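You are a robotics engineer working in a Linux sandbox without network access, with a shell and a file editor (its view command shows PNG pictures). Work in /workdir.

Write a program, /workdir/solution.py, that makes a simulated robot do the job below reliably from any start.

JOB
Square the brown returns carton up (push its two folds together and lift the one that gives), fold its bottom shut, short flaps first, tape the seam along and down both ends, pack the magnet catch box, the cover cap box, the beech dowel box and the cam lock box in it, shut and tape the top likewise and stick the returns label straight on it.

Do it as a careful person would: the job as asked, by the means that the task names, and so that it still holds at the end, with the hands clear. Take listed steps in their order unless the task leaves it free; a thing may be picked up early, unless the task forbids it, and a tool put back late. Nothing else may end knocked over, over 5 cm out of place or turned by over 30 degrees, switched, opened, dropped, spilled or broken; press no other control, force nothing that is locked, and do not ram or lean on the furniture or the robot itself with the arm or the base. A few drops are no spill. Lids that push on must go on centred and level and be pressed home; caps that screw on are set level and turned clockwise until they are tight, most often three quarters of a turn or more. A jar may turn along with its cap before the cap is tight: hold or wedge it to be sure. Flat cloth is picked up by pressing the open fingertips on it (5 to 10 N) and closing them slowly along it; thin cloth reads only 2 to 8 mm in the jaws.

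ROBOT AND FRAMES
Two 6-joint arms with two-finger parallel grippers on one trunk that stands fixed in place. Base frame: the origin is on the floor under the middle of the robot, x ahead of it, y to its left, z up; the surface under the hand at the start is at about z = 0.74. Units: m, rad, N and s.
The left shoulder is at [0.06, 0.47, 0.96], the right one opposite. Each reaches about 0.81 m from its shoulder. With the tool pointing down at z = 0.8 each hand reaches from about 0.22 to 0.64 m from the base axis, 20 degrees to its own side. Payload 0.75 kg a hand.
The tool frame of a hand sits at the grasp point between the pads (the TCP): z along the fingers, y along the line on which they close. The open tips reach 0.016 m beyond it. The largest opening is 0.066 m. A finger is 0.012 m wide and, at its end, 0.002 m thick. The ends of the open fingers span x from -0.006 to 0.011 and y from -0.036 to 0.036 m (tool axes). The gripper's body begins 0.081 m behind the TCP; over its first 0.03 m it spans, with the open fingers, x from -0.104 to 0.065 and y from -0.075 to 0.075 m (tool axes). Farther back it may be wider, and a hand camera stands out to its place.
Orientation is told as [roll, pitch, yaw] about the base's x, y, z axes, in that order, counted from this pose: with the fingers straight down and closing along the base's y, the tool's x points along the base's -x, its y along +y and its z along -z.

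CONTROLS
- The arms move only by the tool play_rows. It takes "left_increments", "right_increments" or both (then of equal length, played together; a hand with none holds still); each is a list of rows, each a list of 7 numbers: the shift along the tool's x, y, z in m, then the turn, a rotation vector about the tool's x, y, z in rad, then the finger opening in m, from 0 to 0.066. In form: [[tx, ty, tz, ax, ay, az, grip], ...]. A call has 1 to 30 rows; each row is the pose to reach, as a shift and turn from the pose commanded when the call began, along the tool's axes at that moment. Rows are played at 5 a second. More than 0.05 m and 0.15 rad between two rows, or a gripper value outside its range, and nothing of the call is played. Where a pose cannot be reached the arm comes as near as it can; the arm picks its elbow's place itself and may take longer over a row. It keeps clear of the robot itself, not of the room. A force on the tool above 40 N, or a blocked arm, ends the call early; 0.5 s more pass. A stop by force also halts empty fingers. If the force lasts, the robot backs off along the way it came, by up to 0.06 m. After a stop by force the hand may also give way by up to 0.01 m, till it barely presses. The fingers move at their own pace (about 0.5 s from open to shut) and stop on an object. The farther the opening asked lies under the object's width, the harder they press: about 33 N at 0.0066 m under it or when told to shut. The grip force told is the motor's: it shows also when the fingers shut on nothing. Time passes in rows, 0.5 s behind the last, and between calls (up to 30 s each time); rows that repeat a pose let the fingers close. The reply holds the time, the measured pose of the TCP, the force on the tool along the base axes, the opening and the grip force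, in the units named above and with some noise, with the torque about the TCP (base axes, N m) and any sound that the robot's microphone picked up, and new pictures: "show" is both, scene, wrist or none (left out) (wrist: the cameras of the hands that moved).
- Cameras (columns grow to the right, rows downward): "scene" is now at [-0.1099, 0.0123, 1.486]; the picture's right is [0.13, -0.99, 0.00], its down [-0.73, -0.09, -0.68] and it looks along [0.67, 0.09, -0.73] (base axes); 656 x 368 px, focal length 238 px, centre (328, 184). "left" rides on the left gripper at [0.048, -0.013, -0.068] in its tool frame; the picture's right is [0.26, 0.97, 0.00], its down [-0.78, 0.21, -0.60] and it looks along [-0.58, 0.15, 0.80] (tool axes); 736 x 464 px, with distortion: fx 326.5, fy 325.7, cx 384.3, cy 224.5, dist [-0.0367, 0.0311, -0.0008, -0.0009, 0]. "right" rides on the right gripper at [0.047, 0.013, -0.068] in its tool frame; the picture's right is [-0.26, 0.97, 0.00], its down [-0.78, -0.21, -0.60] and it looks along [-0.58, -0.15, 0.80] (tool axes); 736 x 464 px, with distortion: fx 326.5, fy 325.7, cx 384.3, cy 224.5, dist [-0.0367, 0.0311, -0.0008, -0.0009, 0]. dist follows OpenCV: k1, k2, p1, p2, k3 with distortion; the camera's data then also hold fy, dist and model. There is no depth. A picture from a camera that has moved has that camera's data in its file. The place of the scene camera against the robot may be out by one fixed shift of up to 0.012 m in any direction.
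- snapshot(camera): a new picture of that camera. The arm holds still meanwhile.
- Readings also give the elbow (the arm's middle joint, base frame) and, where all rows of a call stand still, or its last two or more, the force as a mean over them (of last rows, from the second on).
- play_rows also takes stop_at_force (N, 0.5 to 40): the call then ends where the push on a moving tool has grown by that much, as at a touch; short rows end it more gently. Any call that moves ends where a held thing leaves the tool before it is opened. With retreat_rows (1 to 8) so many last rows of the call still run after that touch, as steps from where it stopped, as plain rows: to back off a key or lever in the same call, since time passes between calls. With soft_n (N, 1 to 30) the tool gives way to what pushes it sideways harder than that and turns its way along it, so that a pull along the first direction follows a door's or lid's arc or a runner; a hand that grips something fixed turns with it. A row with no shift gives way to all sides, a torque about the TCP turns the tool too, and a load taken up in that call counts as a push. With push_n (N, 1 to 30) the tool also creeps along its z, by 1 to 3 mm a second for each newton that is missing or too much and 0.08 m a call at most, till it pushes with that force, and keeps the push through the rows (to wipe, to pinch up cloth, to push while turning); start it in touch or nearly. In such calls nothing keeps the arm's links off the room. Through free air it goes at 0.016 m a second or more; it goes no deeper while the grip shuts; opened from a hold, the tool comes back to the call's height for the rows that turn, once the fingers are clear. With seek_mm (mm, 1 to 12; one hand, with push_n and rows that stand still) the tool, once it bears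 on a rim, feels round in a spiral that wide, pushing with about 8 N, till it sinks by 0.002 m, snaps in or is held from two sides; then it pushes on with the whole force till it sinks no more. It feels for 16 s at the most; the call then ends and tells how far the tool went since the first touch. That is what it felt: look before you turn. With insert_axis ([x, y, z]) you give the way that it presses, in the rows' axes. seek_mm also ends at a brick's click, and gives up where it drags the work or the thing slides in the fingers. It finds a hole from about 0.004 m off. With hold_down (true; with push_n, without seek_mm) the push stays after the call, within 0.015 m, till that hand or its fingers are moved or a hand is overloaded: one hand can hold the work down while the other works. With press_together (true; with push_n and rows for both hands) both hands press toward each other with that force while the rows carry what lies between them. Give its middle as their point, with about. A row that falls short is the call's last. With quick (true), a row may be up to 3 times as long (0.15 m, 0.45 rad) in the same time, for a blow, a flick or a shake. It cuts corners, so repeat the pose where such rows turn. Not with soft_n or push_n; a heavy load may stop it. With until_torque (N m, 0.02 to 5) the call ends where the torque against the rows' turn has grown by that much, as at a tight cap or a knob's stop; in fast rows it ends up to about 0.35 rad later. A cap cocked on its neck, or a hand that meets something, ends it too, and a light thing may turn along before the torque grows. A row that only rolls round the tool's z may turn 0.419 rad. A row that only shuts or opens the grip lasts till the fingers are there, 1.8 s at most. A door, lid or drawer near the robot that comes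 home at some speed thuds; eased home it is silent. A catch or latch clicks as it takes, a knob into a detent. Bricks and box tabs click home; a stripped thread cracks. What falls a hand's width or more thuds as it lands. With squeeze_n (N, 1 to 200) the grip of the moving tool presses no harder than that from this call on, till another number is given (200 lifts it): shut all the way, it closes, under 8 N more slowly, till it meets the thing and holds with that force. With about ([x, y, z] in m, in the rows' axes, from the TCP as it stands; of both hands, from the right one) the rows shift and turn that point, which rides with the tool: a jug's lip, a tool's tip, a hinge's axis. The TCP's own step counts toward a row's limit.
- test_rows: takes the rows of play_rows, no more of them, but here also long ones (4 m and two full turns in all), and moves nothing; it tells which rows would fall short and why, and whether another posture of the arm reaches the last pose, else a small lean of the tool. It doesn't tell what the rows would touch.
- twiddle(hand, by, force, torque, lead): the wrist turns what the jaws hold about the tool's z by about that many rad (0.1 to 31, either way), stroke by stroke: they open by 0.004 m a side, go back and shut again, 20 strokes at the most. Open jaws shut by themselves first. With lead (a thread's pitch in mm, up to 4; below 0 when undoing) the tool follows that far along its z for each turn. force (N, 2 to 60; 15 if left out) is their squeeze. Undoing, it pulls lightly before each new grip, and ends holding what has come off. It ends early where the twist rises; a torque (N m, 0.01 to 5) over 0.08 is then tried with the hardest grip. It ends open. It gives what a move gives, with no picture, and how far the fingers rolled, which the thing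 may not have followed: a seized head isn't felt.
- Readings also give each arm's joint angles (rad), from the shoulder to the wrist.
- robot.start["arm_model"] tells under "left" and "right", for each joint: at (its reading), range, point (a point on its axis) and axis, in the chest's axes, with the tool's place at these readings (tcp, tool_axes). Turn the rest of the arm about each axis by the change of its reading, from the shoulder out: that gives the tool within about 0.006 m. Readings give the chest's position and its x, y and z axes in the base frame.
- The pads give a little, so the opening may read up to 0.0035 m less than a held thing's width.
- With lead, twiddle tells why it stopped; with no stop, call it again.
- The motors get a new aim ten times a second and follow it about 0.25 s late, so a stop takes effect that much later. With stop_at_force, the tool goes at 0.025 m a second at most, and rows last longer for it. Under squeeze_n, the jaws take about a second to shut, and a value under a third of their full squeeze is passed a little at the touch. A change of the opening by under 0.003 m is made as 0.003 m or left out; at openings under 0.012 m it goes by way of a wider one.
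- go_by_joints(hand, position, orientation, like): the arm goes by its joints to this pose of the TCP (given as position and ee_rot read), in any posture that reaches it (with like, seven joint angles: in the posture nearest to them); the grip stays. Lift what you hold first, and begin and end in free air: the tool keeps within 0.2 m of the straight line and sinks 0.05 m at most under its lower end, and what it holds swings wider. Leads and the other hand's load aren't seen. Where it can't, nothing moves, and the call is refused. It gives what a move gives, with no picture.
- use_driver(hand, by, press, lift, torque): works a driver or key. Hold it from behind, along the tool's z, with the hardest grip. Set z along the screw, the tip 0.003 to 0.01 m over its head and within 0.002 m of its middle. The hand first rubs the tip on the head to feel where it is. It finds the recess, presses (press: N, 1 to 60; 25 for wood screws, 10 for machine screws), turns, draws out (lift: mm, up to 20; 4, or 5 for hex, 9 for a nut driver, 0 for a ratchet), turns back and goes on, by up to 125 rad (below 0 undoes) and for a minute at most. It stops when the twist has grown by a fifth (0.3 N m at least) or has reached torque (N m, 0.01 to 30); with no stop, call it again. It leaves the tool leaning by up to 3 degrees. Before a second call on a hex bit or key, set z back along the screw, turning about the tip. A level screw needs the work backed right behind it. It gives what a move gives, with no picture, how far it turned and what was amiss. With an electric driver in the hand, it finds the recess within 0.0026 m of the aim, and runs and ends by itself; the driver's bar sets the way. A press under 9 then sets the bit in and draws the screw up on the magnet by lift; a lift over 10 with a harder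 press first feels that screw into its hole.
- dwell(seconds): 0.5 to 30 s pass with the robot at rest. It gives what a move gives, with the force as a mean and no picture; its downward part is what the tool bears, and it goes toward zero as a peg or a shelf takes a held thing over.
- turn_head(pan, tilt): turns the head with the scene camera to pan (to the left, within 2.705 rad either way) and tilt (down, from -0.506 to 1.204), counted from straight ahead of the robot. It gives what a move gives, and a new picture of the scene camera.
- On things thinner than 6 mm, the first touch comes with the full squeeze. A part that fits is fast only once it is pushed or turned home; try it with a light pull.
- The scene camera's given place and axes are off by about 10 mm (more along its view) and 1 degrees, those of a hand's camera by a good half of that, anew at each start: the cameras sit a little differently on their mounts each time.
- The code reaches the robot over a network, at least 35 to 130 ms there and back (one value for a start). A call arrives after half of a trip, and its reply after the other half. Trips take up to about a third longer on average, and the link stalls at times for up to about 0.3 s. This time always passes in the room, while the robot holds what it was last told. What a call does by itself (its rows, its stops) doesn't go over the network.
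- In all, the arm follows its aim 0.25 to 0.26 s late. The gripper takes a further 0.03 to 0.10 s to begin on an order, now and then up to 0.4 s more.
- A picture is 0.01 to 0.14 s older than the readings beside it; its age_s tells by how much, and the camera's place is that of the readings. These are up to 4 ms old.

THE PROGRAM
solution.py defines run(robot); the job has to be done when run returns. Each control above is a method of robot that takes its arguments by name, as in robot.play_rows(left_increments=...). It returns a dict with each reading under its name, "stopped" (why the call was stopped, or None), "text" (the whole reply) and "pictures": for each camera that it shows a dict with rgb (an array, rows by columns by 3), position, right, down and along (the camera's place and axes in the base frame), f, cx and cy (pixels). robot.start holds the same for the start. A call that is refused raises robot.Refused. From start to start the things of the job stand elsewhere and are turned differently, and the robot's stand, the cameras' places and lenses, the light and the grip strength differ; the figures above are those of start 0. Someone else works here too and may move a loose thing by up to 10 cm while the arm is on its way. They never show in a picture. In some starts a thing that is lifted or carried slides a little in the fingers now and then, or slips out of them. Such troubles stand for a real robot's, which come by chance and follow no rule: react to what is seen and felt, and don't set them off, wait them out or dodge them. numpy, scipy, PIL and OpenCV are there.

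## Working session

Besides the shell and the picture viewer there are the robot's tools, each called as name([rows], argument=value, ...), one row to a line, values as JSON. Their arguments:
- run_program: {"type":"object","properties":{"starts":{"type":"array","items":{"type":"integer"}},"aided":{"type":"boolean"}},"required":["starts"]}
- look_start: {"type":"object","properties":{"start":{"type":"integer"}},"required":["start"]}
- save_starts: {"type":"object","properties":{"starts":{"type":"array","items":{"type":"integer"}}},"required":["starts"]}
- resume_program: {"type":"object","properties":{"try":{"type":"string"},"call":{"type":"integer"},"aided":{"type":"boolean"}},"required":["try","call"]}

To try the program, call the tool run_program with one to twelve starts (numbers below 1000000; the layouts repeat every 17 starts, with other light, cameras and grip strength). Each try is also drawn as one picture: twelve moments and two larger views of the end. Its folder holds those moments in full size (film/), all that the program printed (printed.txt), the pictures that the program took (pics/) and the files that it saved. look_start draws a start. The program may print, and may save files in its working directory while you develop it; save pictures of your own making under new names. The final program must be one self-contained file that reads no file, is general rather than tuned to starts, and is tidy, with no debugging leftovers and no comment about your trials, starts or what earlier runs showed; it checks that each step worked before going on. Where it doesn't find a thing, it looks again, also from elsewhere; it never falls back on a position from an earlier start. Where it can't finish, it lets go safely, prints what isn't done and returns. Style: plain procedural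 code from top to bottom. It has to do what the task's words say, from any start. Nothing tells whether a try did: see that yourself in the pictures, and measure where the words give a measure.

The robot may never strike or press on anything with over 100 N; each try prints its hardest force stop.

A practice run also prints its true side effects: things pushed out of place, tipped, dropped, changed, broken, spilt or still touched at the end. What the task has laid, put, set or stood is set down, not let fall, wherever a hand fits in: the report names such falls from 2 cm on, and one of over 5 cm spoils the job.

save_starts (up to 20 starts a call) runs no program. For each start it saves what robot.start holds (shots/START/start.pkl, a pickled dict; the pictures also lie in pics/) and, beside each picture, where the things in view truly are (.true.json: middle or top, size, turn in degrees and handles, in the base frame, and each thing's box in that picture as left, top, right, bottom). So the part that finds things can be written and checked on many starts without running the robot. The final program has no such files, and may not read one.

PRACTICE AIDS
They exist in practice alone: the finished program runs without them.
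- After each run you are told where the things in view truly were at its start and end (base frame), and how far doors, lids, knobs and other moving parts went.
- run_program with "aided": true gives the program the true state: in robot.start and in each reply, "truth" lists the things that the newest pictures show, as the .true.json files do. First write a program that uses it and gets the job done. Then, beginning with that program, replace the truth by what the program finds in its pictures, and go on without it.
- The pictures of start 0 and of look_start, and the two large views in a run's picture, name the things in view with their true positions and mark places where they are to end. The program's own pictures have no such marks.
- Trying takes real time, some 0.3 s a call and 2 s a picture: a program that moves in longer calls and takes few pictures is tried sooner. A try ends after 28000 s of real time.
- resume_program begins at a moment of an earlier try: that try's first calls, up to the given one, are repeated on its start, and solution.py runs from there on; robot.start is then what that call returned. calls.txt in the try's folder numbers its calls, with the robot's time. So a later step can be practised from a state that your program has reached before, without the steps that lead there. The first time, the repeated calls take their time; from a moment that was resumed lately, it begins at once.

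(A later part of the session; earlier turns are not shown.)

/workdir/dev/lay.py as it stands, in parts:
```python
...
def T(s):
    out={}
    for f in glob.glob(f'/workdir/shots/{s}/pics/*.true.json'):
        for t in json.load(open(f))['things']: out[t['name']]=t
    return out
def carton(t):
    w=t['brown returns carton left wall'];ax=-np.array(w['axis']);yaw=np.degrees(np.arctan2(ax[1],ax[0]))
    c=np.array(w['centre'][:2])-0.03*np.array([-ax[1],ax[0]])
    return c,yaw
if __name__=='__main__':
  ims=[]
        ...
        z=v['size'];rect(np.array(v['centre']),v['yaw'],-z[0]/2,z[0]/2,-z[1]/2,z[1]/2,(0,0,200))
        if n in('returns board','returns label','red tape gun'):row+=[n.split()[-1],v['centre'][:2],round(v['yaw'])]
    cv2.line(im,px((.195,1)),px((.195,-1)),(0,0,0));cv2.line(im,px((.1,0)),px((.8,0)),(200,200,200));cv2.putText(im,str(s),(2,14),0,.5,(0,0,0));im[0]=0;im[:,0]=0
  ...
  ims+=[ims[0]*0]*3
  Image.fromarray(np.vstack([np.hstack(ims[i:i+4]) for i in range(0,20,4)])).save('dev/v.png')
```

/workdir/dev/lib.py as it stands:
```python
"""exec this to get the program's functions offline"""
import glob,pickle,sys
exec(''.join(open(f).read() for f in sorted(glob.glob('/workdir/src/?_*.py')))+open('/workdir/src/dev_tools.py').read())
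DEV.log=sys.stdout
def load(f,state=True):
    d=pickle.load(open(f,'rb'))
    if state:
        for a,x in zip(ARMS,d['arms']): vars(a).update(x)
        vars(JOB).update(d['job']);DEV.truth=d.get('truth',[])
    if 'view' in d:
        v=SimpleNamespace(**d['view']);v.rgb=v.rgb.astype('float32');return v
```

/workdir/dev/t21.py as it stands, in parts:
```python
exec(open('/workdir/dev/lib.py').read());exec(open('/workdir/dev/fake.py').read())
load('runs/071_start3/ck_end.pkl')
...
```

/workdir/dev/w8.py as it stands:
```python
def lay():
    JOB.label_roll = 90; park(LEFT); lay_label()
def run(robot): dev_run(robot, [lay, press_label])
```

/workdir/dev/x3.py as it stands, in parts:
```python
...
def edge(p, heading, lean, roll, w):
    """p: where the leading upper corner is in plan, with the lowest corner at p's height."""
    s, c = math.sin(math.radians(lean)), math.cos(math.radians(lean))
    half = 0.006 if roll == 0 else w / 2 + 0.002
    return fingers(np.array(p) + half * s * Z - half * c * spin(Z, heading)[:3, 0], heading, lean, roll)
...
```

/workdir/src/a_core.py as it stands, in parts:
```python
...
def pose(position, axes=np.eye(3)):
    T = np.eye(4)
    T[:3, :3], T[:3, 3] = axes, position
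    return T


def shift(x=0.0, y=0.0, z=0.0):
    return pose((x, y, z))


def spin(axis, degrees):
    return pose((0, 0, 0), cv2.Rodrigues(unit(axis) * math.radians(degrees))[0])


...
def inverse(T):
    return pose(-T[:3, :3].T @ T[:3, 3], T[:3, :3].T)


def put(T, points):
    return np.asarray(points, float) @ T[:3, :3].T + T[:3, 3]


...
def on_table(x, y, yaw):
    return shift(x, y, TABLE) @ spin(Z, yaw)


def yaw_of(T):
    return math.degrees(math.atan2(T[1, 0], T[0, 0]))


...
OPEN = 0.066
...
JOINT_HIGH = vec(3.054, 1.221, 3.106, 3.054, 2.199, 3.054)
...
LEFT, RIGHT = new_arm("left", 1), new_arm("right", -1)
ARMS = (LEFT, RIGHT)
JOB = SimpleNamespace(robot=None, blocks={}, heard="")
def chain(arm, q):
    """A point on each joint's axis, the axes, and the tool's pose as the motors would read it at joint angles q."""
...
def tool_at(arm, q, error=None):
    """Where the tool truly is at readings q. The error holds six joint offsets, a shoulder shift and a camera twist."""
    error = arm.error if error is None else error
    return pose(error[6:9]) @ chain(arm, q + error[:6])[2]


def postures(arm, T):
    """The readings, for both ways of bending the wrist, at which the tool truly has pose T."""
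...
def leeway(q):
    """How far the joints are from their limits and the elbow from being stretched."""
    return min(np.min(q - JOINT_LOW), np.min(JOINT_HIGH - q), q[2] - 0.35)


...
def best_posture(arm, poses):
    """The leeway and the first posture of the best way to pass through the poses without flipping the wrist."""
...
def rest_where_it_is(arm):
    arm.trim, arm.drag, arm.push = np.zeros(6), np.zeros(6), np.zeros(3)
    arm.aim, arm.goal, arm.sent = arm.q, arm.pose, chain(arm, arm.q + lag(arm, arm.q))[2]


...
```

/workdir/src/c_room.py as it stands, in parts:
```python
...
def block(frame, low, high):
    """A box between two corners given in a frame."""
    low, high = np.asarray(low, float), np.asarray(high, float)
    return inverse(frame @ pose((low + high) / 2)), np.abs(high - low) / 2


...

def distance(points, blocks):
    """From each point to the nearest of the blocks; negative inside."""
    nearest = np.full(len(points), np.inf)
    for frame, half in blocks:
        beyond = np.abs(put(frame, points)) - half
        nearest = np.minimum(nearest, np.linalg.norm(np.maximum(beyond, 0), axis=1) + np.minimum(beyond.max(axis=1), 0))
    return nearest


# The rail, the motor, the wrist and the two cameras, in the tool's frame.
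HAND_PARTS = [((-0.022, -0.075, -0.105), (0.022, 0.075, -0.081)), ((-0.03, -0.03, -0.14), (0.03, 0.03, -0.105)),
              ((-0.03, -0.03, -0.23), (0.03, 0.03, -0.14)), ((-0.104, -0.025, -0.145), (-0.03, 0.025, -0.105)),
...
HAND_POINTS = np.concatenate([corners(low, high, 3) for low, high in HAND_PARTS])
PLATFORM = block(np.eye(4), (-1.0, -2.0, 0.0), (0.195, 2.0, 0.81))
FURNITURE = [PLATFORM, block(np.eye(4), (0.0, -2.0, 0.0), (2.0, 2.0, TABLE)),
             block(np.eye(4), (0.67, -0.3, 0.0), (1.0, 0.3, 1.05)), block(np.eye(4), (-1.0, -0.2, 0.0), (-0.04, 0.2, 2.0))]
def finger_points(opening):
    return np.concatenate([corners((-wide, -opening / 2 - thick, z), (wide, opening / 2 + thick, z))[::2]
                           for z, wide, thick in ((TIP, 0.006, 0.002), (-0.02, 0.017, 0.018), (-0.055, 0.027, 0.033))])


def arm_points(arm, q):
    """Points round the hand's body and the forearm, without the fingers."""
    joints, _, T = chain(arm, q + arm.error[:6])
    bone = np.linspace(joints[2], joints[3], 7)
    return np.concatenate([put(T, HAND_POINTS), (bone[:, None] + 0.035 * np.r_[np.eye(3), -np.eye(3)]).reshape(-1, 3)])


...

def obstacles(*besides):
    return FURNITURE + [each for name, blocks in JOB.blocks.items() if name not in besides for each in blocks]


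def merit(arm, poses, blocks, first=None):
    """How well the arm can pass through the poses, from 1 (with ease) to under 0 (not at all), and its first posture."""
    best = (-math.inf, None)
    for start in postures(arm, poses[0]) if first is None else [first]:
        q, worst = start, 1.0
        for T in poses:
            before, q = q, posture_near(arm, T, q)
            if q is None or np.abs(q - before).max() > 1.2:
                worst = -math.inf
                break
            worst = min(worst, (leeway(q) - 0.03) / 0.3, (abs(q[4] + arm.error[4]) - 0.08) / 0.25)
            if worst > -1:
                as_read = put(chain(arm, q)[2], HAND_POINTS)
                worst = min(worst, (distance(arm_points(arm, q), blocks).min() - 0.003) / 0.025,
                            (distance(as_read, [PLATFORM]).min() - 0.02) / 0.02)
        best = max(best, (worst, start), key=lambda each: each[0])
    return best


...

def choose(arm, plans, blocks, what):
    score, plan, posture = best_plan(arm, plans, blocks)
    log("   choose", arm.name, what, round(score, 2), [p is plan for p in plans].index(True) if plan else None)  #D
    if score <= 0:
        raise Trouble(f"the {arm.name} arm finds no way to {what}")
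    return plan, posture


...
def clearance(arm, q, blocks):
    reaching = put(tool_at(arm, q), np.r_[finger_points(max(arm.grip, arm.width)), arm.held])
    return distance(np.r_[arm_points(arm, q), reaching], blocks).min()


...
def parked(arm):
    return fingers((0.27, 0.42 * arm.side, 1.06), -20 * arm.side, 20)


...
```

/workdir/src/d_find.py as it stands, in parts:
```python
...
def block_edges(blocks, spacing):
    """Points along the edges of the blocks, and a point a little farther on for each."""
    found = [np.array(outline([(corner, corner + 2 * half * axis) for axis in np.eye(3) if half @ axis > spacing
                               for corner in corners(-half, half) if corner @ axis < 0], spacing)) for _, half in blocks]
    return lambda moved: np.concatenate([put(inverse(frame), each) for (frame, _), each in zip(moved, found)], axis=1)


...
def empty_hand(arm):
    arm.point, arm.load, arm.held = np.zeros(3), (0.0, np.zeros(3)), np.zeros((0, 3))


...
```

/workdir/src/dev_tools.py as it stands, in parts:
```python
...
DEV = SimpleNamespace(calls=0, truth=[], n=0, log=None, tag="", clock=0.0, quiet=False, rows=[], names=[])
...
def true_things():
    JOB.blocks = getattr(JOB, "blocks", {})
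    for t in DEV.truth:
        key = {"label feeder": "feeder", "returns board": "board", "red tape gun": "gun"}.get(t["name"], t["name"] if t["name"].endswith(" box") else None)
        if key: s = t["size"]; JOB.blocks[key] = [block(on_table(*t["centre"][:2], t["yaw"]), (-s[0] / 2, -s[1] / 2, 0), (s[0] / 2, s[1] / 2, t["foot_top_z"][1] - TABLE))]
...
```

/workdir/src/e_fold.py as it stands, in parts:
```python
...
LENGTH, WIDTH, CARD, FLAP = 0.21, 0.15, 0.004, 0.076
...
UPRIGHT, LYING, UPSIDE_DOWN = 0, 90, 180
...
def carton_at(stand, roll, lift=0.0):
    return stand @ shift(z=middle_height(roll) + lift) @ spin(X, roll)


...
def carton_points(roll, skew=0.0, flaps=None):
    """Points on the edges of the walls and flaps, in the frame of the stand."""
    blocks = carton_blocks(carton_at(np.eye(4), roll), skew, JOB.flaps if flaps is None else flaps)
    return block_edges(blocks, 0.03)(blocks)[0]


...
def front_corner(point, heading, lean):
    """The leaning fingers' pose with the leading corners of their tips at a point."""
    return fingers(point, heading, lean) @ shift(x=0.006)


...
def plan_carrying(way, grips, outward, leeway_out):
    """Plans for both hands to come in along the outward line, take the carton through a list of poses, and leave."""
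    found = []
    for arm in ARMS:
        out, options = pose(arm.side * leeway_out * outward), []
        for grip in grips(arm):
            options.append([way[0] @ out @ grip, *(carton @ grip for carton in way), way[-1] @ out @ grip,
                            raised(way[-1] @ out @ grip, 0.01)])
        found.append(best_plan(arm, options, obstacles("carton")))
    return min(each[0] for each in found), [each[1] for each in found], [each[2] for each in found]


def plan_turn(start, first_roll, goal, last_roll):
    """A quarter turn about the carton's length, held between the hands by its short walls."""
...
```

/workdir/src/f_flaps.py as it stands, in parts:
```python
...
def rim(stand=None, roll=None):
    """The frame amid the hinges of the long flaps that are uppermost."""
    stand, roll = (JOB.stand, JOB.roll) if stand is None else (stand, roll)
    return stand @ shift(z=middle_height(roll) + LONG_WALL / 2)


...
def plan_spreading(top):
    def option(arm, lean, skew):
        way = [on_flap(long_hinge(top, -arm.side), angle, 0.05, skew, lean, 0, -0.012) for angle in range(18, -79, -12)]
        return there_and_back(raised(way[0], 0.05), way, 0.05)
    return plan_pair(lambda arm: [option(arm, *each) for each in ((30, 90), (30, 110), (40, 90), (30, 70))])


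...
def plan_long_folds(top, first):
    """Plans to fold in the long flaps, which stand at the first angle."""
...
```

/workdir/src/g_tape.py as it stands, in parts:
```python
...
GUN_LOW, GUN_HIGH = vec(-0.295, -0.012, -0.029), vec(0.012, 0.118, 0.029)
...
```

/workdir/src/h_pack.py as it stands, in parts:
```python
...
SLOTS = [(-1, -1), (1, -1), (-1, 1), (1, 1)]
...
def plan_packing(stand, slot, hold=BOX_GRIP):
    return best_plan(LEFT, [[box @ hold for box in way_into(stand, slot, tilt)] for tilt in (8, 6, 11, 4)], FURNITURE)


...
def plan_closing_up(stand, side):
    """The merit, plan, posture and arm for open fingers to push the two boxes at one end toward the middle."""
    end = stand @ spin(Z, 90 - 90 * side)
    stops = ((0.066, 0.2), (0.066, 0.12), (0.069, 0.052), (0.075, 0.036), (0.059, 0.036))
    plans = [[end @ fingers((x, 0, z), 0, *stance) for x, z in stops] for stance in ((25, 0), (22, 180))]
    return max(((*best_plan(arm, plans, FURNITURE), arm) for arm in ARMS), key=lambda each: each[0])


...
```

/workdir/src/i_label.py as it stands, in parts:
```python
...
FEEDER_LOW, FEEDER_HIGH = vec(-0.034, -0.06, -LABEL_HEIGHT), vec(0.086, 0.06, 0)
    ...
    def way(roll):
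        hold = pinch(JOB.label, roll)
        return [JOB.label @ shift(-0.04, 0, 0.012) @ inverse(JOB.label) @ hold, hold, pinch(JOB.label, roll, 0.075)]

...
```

View /workdir/dev/v.png

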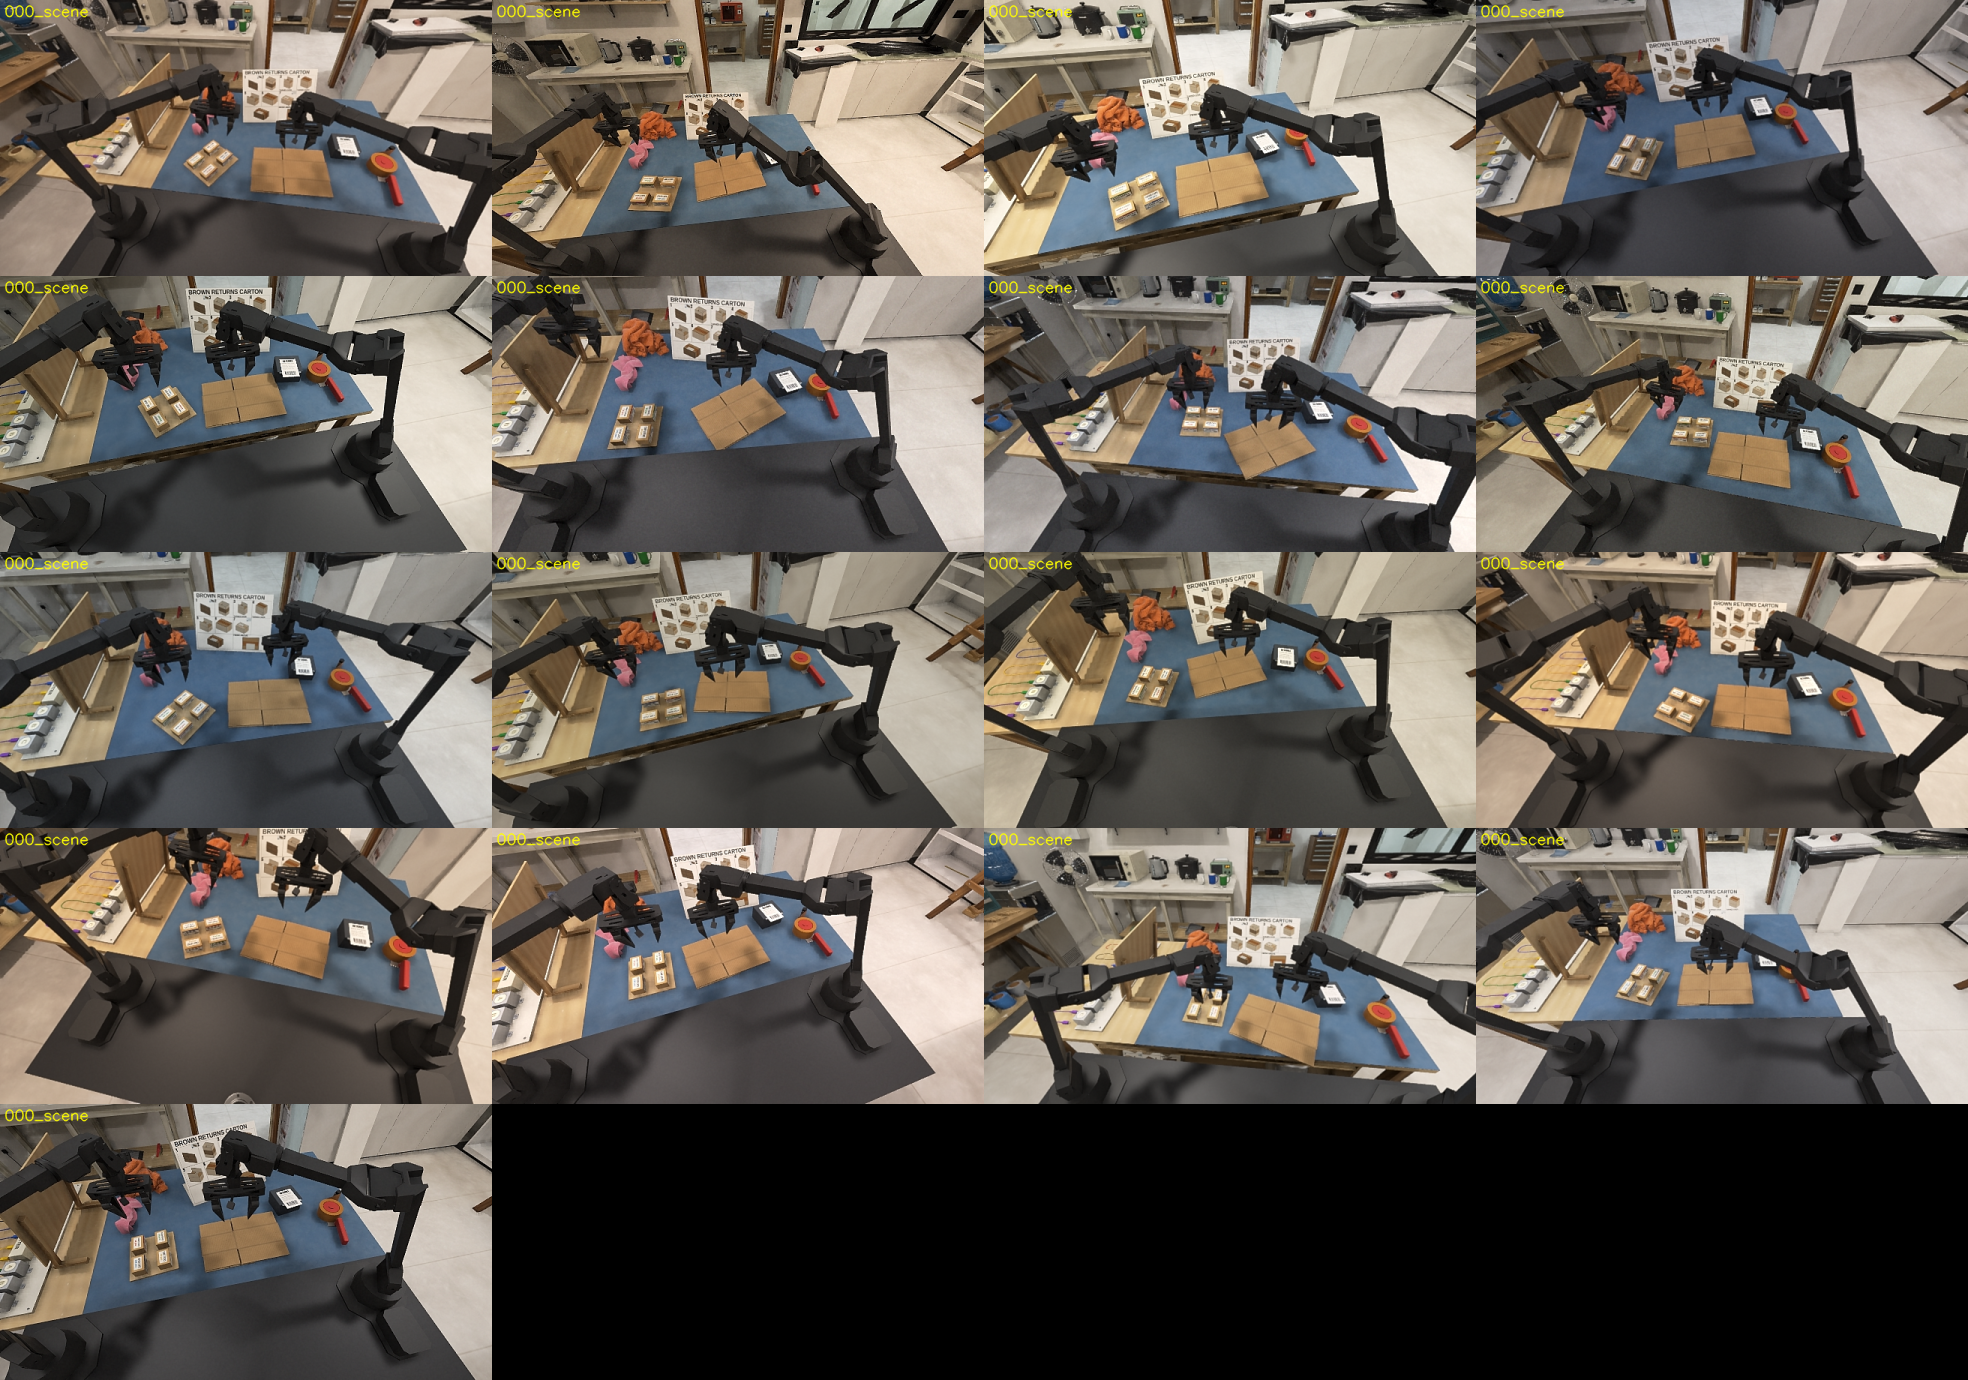

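```bash
cd /workdir && sed -i "s|save('dev/v.png')|save('dev/lay.png')|" dev/lay.py && python3 dev/lay.py
```

```text
0 [ 0.39 -0.04] 2 label [0.514, -0.385] -90 board [0.392, 0.272] -33
1 [0.459 0.054] 8 label [0.517, -0.276] -77 board [0.393, 0.341] -98
2 [ 0.43  -0.004] 2 label [0.551, -0.317] -78 board [0.416, 0.253] -71
3 [0.41  0.005] 0 label [0.514, -0.335] -90 board [0.381, 0.289] 159
4 [ 0.455 -0.047] -1 label [0.532, -0.366] -99 board [0.455, 0.219] 26
5 [ 0.365 -0.015] 27 label [0.501, -0.325] -75 board [0.355, 0.354] 179
6 [ 0.405 -0.039] 28 label [0.611, -0.362] -82 board [0.54, 0.229] -87
7 [0.41  0.055] 0 label [0.514, -0.285] -90 board [0.508, 0.292] -83
8 [ 0.401 -0.129] -6 label [0.527, -0.41] -103 board [0.369, 0.17] -44
9 [ 0.469 -0.05 ] -16 label [0.606, -0.375] -96 board [0.424, 0.214] 90
10 [0.464 0.055] 13 label [0.476, -0.316] -104 board [0.4, 0.329] -13
11 [ 0.397 -0.028] -2 label [0.497, -0.375] -77 board [0.354, 0.226] 71
12 [0.435 0.002] -7 label [0.484, -0.359] -89 board [0.384, 0.299] 118
13 [ 0.429 -0.068] 6 label [0.573, -0.428] -80 board [0.423, 0.198] -180
14 [ 0.44  -0.074] -19 label [0.558, -0.411] -84 board [0.487, 0.184] -4
15 [0.41  0.105] 0 label [0.514, -0.235] -90 board [0.404, 0.391] 164
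16 [ 0.422 -0.034] 1 label [0.56, -0.361] -80 board [0.422, 0.272] -174
```

```bash
cd /workdir && cat > dev/layout.py <<'E'
exec(open('/workdir/dev/lib.py').read())
exec(open('/workdir/dev/lay.py').read().split("if __name__")[0].replace('def T(','def TRUTH(').replace('def carton(','def carton_truth('))
EDGES={2:.275,4:.275,6:.285,14:.285,9:.26}
def layout(s):
    load('/workdir/runs/060_start3/ck_slide.pkl')
    t=TRUTH(s);DEV.truth=list(t.values());JOB.blocks={};true_things()
    L=t['returns label'];JOB.label=pose(L['centre'])@spin(Z,L['yaw']+90)
    JOB.blocks['feeder']=[block(JOB.label,FEEDER_LOW,FEEDER_HIGH)]
    g=t.get('red tape gun') or {'centre':np.add(L['centre'],(-0.072,-0.15,-0.046)),'yaw':0}
    JOB.gun=pose(g['centre'])@spin(Z,g['yaw'])@shift(0.0343+0.1074,0.008-0.0624)
    JOB.blocks['gun']=[block(JOB.gun,GUN_LOW,GUN_HIGH)]
    c,yaw=carton_truth(t);JOB.flat=on_table(*c,yaw);JOB.edge=EDGES.get(s,0.227)
    JOB.skew,JOB.flaps=-1.5,np.zeros((2,4))
    JOB.boxes={n:on_table(*v['centre'][:2],v['yaw'])@shift(z=0.009) for n,v in t.items() if n.endswith(' box')}
    for a in ARMS:
        a.error=np.zeros(15);a.q=best_posture(a,[parked(a)])[1];a.pose=tool_at(a,a.q);rest_where_it_is(a);empty_hand(a)
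    return t
E
cat > dev/t22.py <<'E'
exec(open('/workdir/dev/layout.py').read())
for s in range(17):
    t=layout(s);flat=JOB.flat
    out=[]
    for dx in (0,-0.02,0.02):
        F=flat@shift(dx)
        R=[F@front_corner((-0.015,-LENGTH/2-WIDTH-g,0.006+h),90,30) for g,h in ((0.015,0.08),(0.01,0.03),(0.006,0),(0,0.045))]
        Lp=[F@front_corner((0,LENGTH/2+g,0.005+h),-90,25) for g,h in ((0.015,0.08),(0.008,0.03),(0.006,0))]
        things=[b for v in JOB.blocks.values() for b in v]
        out.append('R %.2f f %.3f L %.2f f %.3f'%(merit(RIGHT,R,obstacles())[0],min(distance(put(T,finger_points(0.015)),things).min() for T in R),merit(LEFT,Lp,obstacles())[0],min(distance(put(T,finger_points(OPEN)),things).min() for T in Lp)))
    print(s,len(JOB.boxes),'red tape gun' in t,' | '.join(out))
E
python3 dev/t22.py
```

```text
0 4 False R 0.54 f 0.051 L 0.20 f 0.036 | R 1.00 f 0.071 L 0.44 f 0.033 | R -0.08 f 0.031 L 0.20 f 0.046
1 4 False R -1.30 f -0.024 L 0.20 f 0.033 | R -0.79 f -0.024 L 0.20 f 0.031 | R -1.23 f -0.026 L 0.20 f 0.038
2 4 False R 0.68 f 0.044 L 0.20 f 0.005 | R 0.74 f 0.064 L 0.20 f 0.015 | R -0.08 f 0.024 L 0.20 f 0.010
3 4 False R 0.28 f 0.045 L 0.20 f 0.031 | R 1.00 f 0.065 L 0.20 f 0.023 | R -0.08 f 0.025 L 0.20 f 0.039
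4 4 False R -0.08 f 0.019 L 0.20 f 0.015 | R 0.04 f 0.039 L 0.20 f 0.016 | R -0.08 f -0.000 L 0.20 f 0.010
5 4 False R -1.32 f -0.024 L 0.22 f 0.103 | R -1.32 f -0.024 L -0.41 f 0.111 | R -1.32 f -0.023 L 0.38 f 0.094
6 4 False R -0.80 f -0.008 L 0.71 f 0.073 | R -0.13 f 0.008 L 0.65 f 0.091 | R -1.32 f -0.002 L 0.77 f 0.055
7 4 False R 0.28 f 0.045 L 0.20 f -0.004 | R 1.00 f 0.065 L 0.66 f 0.004 | R -0.08 f 0.025 L 0.20 f -0.001
8 4 False R -0.21 f 0.041 L 0.20 f 0.024 | R -0.20 f 0.043 L 0.20 f 0.032 | R -0.21 f 0.039 L 0.24 f 0.019
9 4 False R 1.00 f 0.091 L 0.20 f 0.010 | R 1.00 f 0.096 L 0.20 f 0.017 | R 1.00 f 0.086 L 0.15 f 0.010
10 4 False R -1.32 f -0.019 L 0.20 f 0.020 | R -1.32 f -0.011 L 0.20 f 0.013 | R -1.32 f -0.010 L 0.20 f 0.031
11 4 False R 0.51 f 0.043 L 0.20 f 0.012 | R 1.00 f 0.062 L 0.20 f 0.009 | R -0.08 f 0.025 L 0.20 f 0.006
12 4 False R -0.08 f 0.031 L 0.81 f 0.023 | R 0.61 f 0.051 L 0.45 f 0.014 | R -0.08 f 0.012 L 0.75 f 0.034
13 4 False R 0.14 f 0.040 L 0.20 f 0.020 | R 0.93 f 0.060 L 0.20 f 0.022 | R -0.08 f 0.020 L 0.20 f 0.019
14 4 False R 1.00 f 0.107 L 0.20 f 0.012 | R 0.57 f 0.113 L 0.20 f 0.011 | R 1.00 f 0.100 L 0.08 f 0.016
15 4 False R 0.28 f 0.045 L 0.20 f 0.025 | R 1.00 f 0.065 L 0.20 f 0.027 | R -0.08 f 0.025 L 0.20 f 0.028
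16 4 False R 1.00 f 0.064 L 0.70 f 0.057 | R 1.00 f 0.084 L 0.64 f 0.056 | R 0.59 f 0.044 L 0.77 f 0.058
```

```bash
cd /workdir && python3 - <<'E'
s=open('src/c_room.py').read()
s=s.replace('''def obstacles(*besides):
    return FURNITURE + [each for name, blocks in JOB.blocks.items() if name not in besides for each in blocks]
''','''def things(*besides):
    return [each for name, blocks in JOB.blocks.items() if name not in besides for each in blocks]


def obstacles(*besides):
    return FURNITURE + things(*besides)


def room_for(points, poses):
    """How well points of the carton keep clear of other things at all the poses, as a merit."""
    return min(distance(put(T, points), [PLATFORM] + things("carton")).min() for T in poses) / 0.015
''')
s+='''

def best_place(preferred, tests):
    """The merit and the place on the table near a preferred one at which the worst of the tests comes out best."""
    moves = [(x, y, turn) for x in np.arange(-5, 6) * 0.015 for y in np.arange(-9, 10) * 0.015 for turn in range(-21, 22, 7)]
    costs = np.linalg.norm(np.multiply(moves, (3.0, 2.0, 0.012)), axis=1)
    best, tests = (-0.5, -math.inf, None), list(tests)
    for cost, (x, y, turn) in sorted(zip(costs, moves)):
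        place, score = shift(x, y) @ preferred @ spin(Z, turn), 0.6
        if score - cost <= best[0]:
            break
        for test in tests:
            score = min(score, test(place))
            if score - cost * (score > 0) <= best[0] or score <= 0:
                tests.insert(0, tests.pop(tests.index(test)))
                break
        else:
            best = (score - cost, score, place)
    return best[1:]
'''
s=s.replace("if score - cost * (score > 0) <= best[0] or score <= 0:","if score <= max(0, best[0] + cost):")
open('src/c_room.py','w').write(s)
s=open('src/e_fold.py').read()
s=s.replace("return block_edges(blocks, 0.03)(blocks)[0]","return block_edges(blocks, 0.012)(blocks)[0]")
s=s.replace('''    return min(each[0] for each in found), [each[1] for each in found], [each[2] for each in found]


def plan_turn''','''    room = room_for(put(inverse(carton_at(np.eye(4), UPRIGHT)), carton_points(UPRIGHT)), way[2:])
    return min(room, *(each[0] for each in found)), [each[1] for each in found], [each[2] for each in found]


def plan_turn''')
open('src/e_fold.py','w').write(s)
E
cat > src/j_job.py <<'E'


# ---------------------------------------------------------------- places for the work

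TURNING, SEALING, PACKING = on_table(0.385, -0.06, 100), on_table(0.38, -0.05, 135), on_table(0.365, -0.01, 133)


def footing(roll):
    """The test that the carton stands clear of other things, and well back from the table's edge."""
    points = carton_points(roll)
    return lambda stand: min(room_for(points, [stand]), (stand[0, 3] - JOB.edge - 0.075) / 0.025)


def turning_tests(rolls):
    return [footing(rolls[0])] + [lambda stand, pair=pair: plan_turn(stand, pair[0], stand, pair[1])[0]
                                  for pair in zip(rolls, rolls[1:])]


def sealing_tests(roll):
    plans = [plan_end_hold, plan_side_hold, plan_taping, plan_short_folds, lambda top: plan_long_folds(top, -30 * (roll == UPRIGHT))]
    return [footing(roll)] + [lambda stand, plan=plan: plan(rim(stand, roll))[0] for plan in plans]


def packing_tests():
    return ([footing(UPRIGHT), lambda stand: plan_spreading(rim(stand, UPRIGHT))[0]]
            + [lambda stand, slot=slot: plan_packing(stand, slot)[0] for slot in SLOTS]
            + [lambda stand, side=side: plan_closing_up(stand, side)[0] for side in (1, -1)])
E
cat > dev/t23.py <<'E'
exec(open('/workdir/dev/layout.py').read())
import time
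def show(r): return '%.2f (%.3f %.3f %3.0f)'%(r[0],*r[1][:2,3],yaw_of(r[1])) if r[1] is not None else 'NONE                   '
for s in map(int,sys.argv[1:]):
    layout(s);out=[];t0=time.time()
    JOB.flaps=np.zeros((2,4))
    out.append(best_place(TURNING,turning_tests((90,180))))
    out.append(best_place(SEALING,sealing_tests(180)))
    JOB.flaps[1]=90
    out.append(best_place(TURNING,turning_tests((180,270,360))))
    out.append(best_place(TURNING,turning_tests((180,90,0))))
    out.append(best_place(PACKING,packing_tests()))
    for n in JOB.boxes: del JOB.blocks[n]
    out.append(best_place(PACKING,sealing_tests(0)))
    print('%2d'%s,' | '.join(map(show,out)),'%.0fs'%(time.time()-t0),flush=True)
E
(timeout 560 python3 dev/t23.py 0 1 2 3 4 5 6 7 8 > dev/o1.txt 2>&1 &); timeout 560 python3 dev/t23.py 9 10 11 12 13 14 15 16 > dev/o2.txt 2>&1; sleep 5; cat dev/o1.txt dev/o2.txt
```

```text
 0 0.60 (0.385 -0.060 100) | 0.60 (0.380 -0.050 135) | 0.60 (0.370 -0.105  86) | 0.60 (0.355 -0.105  93) | 0.60 (0.365 -0.010 133) | 0.60 (0.365 -0.010 133) 74s
 1 0.60 (0.370 -0.060 100) | 0.60 (0.380 -0.050 135) | 0.59 (0.370 -0.060  86) | 0.60 (0.355 -0.060  93) | 0.60 (0.365 -0.010 133) | 0.60 (0.365 -0.010 133) 49s
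 2 0.60 (0.385 -0.060 100) | 0.60 (0.380 -0.050 135) | 0.51 (0.370 -0.120  93) | 0.60 (0.370 -0.120  86) | 0.60 (0.365 -0.010 133) | 0.60 (0.365 -0.010 133) 151s
 3 0.60 (0.370 -0.060 100) | 0.60 (0.380 -0.050 135) | 0.60 (0.370 -0.075  86) | 0.60 (0.355 -0.075  93) | 0.60 (0.365 -0.010 133) | 0.60 (0.365 -0.010 133) 47s
 9 0.59 (0.385 -0.060 100) | 0.60 (0.380 -0.050 135) | 0.60 (0.400 -0.150 100) | 0.60 (0.355 -0.150  86) | 0.57 (0.350 -0.010 147) | 0.60 (0.365 -0.040 133) 154s
10 0.60 (0.370 -0.030  93) | 0.60 (0.380 -0.050 135) | 0.44 (0.370 -0.045  79) | 0.60 (0.355 -0.030  86) | 0.60 (0.365 -0.010 133) | 0.60 (0.365 -0.010 133) 262s
```

```bash
cd /workdir && pkill -f t23.py; python3 - <<'E'
s=open('src/c_room.py').read()
a=s.index('def distance(');b=s.index('# The rail, the motor')
s=s[:a]+'''def distance(points, blocks):
    """From the nearest of the points to the blocks, up to a tenth of a metre; negative inside."""
    low, high, nearest = points.min(axis=0), points.max(axis=0), 0.1
    for frame, half in blocks:
        if np.max(np.abs(put(frame, (low + high) / 2)) - np.abs(frame[:3, :3]) @ (high - low) / 2 - half) < nearest:
            beyond = np.abs(frame[:3, :3] @ points.T + frame[:3, 3:]) - half[:, None]
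            nearest = min(nearest, np.min(np.sqrt(np.sum(np.maximum(beyond, 0) ** 2, axis=0)) + np.minimum(beyond.max(axis=0), 0)))
    return nearest


'''+s[b:]
a=s.index('def merit(');b=s.index('def choose(')
s=s[:a]+'''def merit(arm, poses, blocks, to_beat=-1.0):
    """How well the arm can pass through the poses, from 1 (with ease) to under 0 (not at all), and its first posture."""
    choices, best = [postures(arm, T) for T in poses], (-math.inf, [None])
    for way in range(2 * all(choices)):
        path = np.array([each[way] for each in choices])
        if np.abs(np.diff(path, axis=0)).max(initial=0) < 1.2:
            ease = min(1.0, (leeway(path) - 0.03) / 0.3, (np.abs(path[:, 4] + arm.error[4]).min() - 0.08) / 0.25)
            best = max(best, (ease, path), key=lambda each: each[0])
    score, path = best
    if score > to_beat:
        points = np.concatenate([arm_points(arm, q) for q in path])
        score = min(score, (distance(points, blocks) - 0.003) / 0.025)
        if score > to_beat and distance(points, [PLATFORM]) < 0.06:
            as_read = np.concatenate([put(chain(arm, q)[2], HAND_POINTS) for q in path])
            score = min(score, (distance(as_read, [PLATFORM]) - 0.02) / 0.02)
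    return score, path[0]


def best_plan(arm, plans, blocks):
    """The merit, the plan (a list of poses) and the first posture of the best of the plans. Early ones are preferred."""
    best = (-math.inf, None, None)
    for plan in plans:
        to_beat = best[0] + 0.1 * (best[0] > 0)
        score, posture = merit(arm, plan, blocks, max(to_beat, 0))
        if score > to_beat:
            best = (score, plan, posture)
        if best[0] > 0.85:
            break
    return best


'''+s[b:]
s=s.replace("    return min(distance(put(T, points), [PLATFORM] + things(\"carton\")).min() for T in poses) / 0.015","    return distance(np.concatenate([put(T, points) for T in poses]), [PLATFORM] + things(\"carton\")) / 0.015")
s=s.replace("reaching], blocks).min()","reaching], blocks)")
s=s.replace("moves = [(x, y, turn) for x in np.arange(-5, 6) * 0.015 for y in np.arange(-9, 10) * 0.015 for turn in range(-21, 22, 7)]","moves = [(x, y, turn) for x in np.arange(-4, 5) * 0.015 for y in np.arange(-7, 8) * 0.02 for turn in range(-21, 22, 7)]")
s=s.replace("(3.0, 2.0, 0.012)","(5.0, 3.0, 0.018)").replace("spin(Z, turn), 0.6","spin(Z, turn), 0.5")
s=s.replace('''    bone = np.linspace(joints[2], joints[3], 7)
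    return np.concatenate([put(T, HAND_POINTS), (bone[:, None] + 0.035 * np.r_[np.eye(3), -np.eye(3)]).reshape(-1, 3)])''','''    return np.concatenate([put(T, HAND_POINTS), joints[2] + BONE_PARTS * (joints[3] - joints[2]) + BONE_GIRTH])''')
s=s.replace('''PLATFORM = block(''','''BONE_PARTS, BONE_GIRTH = np.repeat(np.linspace(0, 1, 7), 6)[:, None], np.tile(0.035 * np.r_[np.eye(3), -np.eye(3)], (7, 1))
PLATFORM = block(''')
open('src/c_room.py','w').write(s)
s=open('src/a_core.py').read()
s=s.replace("np.min(JOINT_HIGH - q), q[2] - 0.35)","np.min(JOINT_HIGH - q), np.min(q[..., 2]) - 0.35)")
open('src/a_core.py','w').write(s)
E
grep -n "distance(" src/*.py | grep -v "def " | cut -c1-170; cat > dev/t24.py <<'E'
exec(open('/workdir/dev/layout.py').read())
import cProfile,pstats
layout(2);JOB.flaps[1]=90
cProfile.run('print(best_place(TURNING,turning_tests((180,270,360)))[0])','/tmp/prof')
pstats.Stats('/tmp/prof').sort_stats('tottime').print_stats(10)
E
python3 dev/t24.py | cut -c1-130 | grep -v '^$' | head -18
```

```text
src/c_room.py:60:    return distance(np.concatenate([put(T, points) for T in poses]), [PLATFORM] + things("carton")) / 0.015
src/c_room.py:74:        score = min(score, (distance(points, blocks) - 0.003) / 0.025)
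src/c_room.py:75:        if score > to_beat and distance(points, [PLATFORM]) < 0.06:
src/c_room.py:77:            score = min(score, (distance(as_read, [PLATFORM]) - 0.02) / 0.02)
src/c_room.py:117:    return distance(np.r_[arm_points(arm, q), reaching], blocks)
0.5
Wed Dec 30 12:40:25 2026    /tmp/prof
         2972109 function calls in 4.958 seconds
   Ordered by: internal time
   List reduced from 164 to 10 due to restriction <10>
   ncalls  tottime  percall  cumtime  percall filename:lineno(function)
   181636    0.979    0.000    0.979    0.000 {Rodrigues}
    21378    0.838    0.000    1.736    0.000 <string>:122(chain)
    20706    0.410    0.000    0.993    0.000 <string>:141(postures)
     1777    0.407    0.000    0.898    0.001 <string>:619(distance)
    69294    0.394    0.000    0.394    0.000 {method 'reduce' of 'numpy.ufunc' objects}
    40491    0.158    0.000    0.165    0.000 <string>:62(put)
    20370    0.149    0.000    1.904    0.000 <string>:645(arm_points)
```

```bash
cd /workdir && (timeout 560 python3 dev/t23.py 0 1 2 3 4 5 6 7 8 > dev/o1.txt 2>&1 &); timeout 560 python3 dev/t23.py 9 10 11 12 13 14 15 16 > dev/o2.txt 2>&1; while pgrep -f t23.py >/dev/null; do sleep 2; done; cat dev/o1.txt dev/o2.txt
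```

```text
 0 0.50 (0.385 -0.060 100) | 0.50 (0.380 -0.050 135) | 0.50 (0.370 -0.100  86) | 0.49 (0.355 -0.100  93) | 0.50 (0.365 -0.010 133) | 0.50 (0.365 -0.010 133) 13s
 1 0.50 (0.370 -0.060 100) | 0.50 (0.380 -0.050 135) | 0.50 (0.370 -0.060  86) | 0.50 (0.355 -0.060  93) | 0.50 (0.365 -0.010 133) | 0.50 (0.365 -0.010 133) 8s
 2 0.50 (0.385 -0.060 100) | 0.50 (0.380 -0.050 135) | 0.50 (0.370 -0.120  93) | 0.49 (0.385 -0.120  93) | 0.50 (0.365 -0.010 133) | 0.50 (0.365 -0.010 133) 8s
 3 0.50 (0.370 -0.060 100) | 0.50 (0.380 -0.050 135) | 0.50 (0.370 -0.080  86) | 0.50 (0.355 -0.080  93) | 0.50 (0.365 -0.010 133) | 0.50 (0.365 -0.010 133) 10s
 4 0.50 (0.385 -0.060 100) | 0.50 (0.380 -0.050 135) | 0.49 (0.385 -0.160  86) | 0.50 (0.370 -0.120  86) | 0.50 (0.365 -0.010 133) | 0.50 (0.365 -0.010 133) 29s
 5 0.50 (0.370 -0.020 100) | 0.50 (0.380 -0.050 135) | 0.50 (0.355 0.000  93) | 0.50 (0.385 0.000 100) | 0.50 (0.365 -0.010 133) | 0.50 (0.365 -0.010 133) 9s
 6 0.50 (0.385 -0.060 100) | 0.50 (0.380 -0.050 135) | 0.50 (0.385 -0.060 100) | 0.50 (0.385 -0.060 100) | 0.46 (0.380 0.010 133) | 0.50 (0.380 -0.010 133) 0s
 7 0.50 (0.370 -0.060 100) | 0.50 (0.380 -0.050 135) | 0.49 (0.370 -0.080  86) | 0.50 (0.355 -0.060  93) | 0.50 (0.365 -0.010 133) | 0.50 (0.365 -0.010 133) 10s
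 8 0.40 (0.400 -0.080 100) | 0.50 (0.365 -0.090 135) | 0.44 (0.355 -0.200  86) | 0.39 (0.355 -0.200  86) | NONE                    | 0.50 (0.365 -0.090 133) 76s
 9 0.50 (0.385 -0.060 100) | 0.50 (0.380 -0.050 135) | 0.50 (0.385 -0.140  93) | 0.46 (0.370 -0.140  93) | 0.44 (0.350 -0.030 126) | 0.50 (0.365 -0.030 133) 16s
10 0.50 (0.370 -0.040  93) | 0.50 (0.380 -0.050 135) | 0.44 (0.370 -0.040  79) | 0.50 (0.355 -0.040  86) | 0.50 (0.365 -0.010 133) | 0.50 (0.365 -0.010 133) 32s
11 0.40 (0.385 -0.060 100) | 0.50 (0.380 -0.050 135) | 0.48 (0.355 -0.160  86) | 0.50 (0.370 -0.160  86) | 0.50 (0.365 -0.010 140) | 0.50 (0.365 -0.030 133) 42s
12 0.50 (0.385 -0.040 100) | 0.50 (0.380 -0.050 135) | 0.44 (0.370 -0.060  79) | 0.50 (0.355 -0.080  86) | 0.50 (0.365 -0.010 133) | 0.50 (0.365 -0.010 133) 33s
13 0.50 (0.370 -0.060 100) | 0.50 (0.380 -0.050 135) | 0.50 (0.385 -0.140  93) | 0.49 (0.370 -0.160  93) | 0.50 (0.335 -0.010 147) | 0.50 (0.365 -0.050 133) 19s
14 0.50 (0.385 -0.060 100) | 0.50 (0.380 -0.050 135) | 0.40 (0.370 -0.040 107) | 0.41 (0.385 -0.060 100) | 0.20 (0.365 -0.010 133) | 0.50 (0.380 -0.030 133) 6s
15 0.50 (0.370 -0.040 100) | 0.50 (0.380 -0.050 135) | 0.50 (0.370 -0.020  86) | 0.50 (0.355 -0.020  93) | 0.50 (0.365 -0.010 133) | 0.50 (0.365 -0.010 133) 12s
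16 0.50 (0.385 -0.060 100) | 0.50 (0.380 -0.050 135) | 0.50 (0.370 -0.080  93) | 0.50 (0.385 -0.080  93) | 0.50 (0.365 -0.010 133) | 0.50 (0.365 -0.010 133) 2s
```

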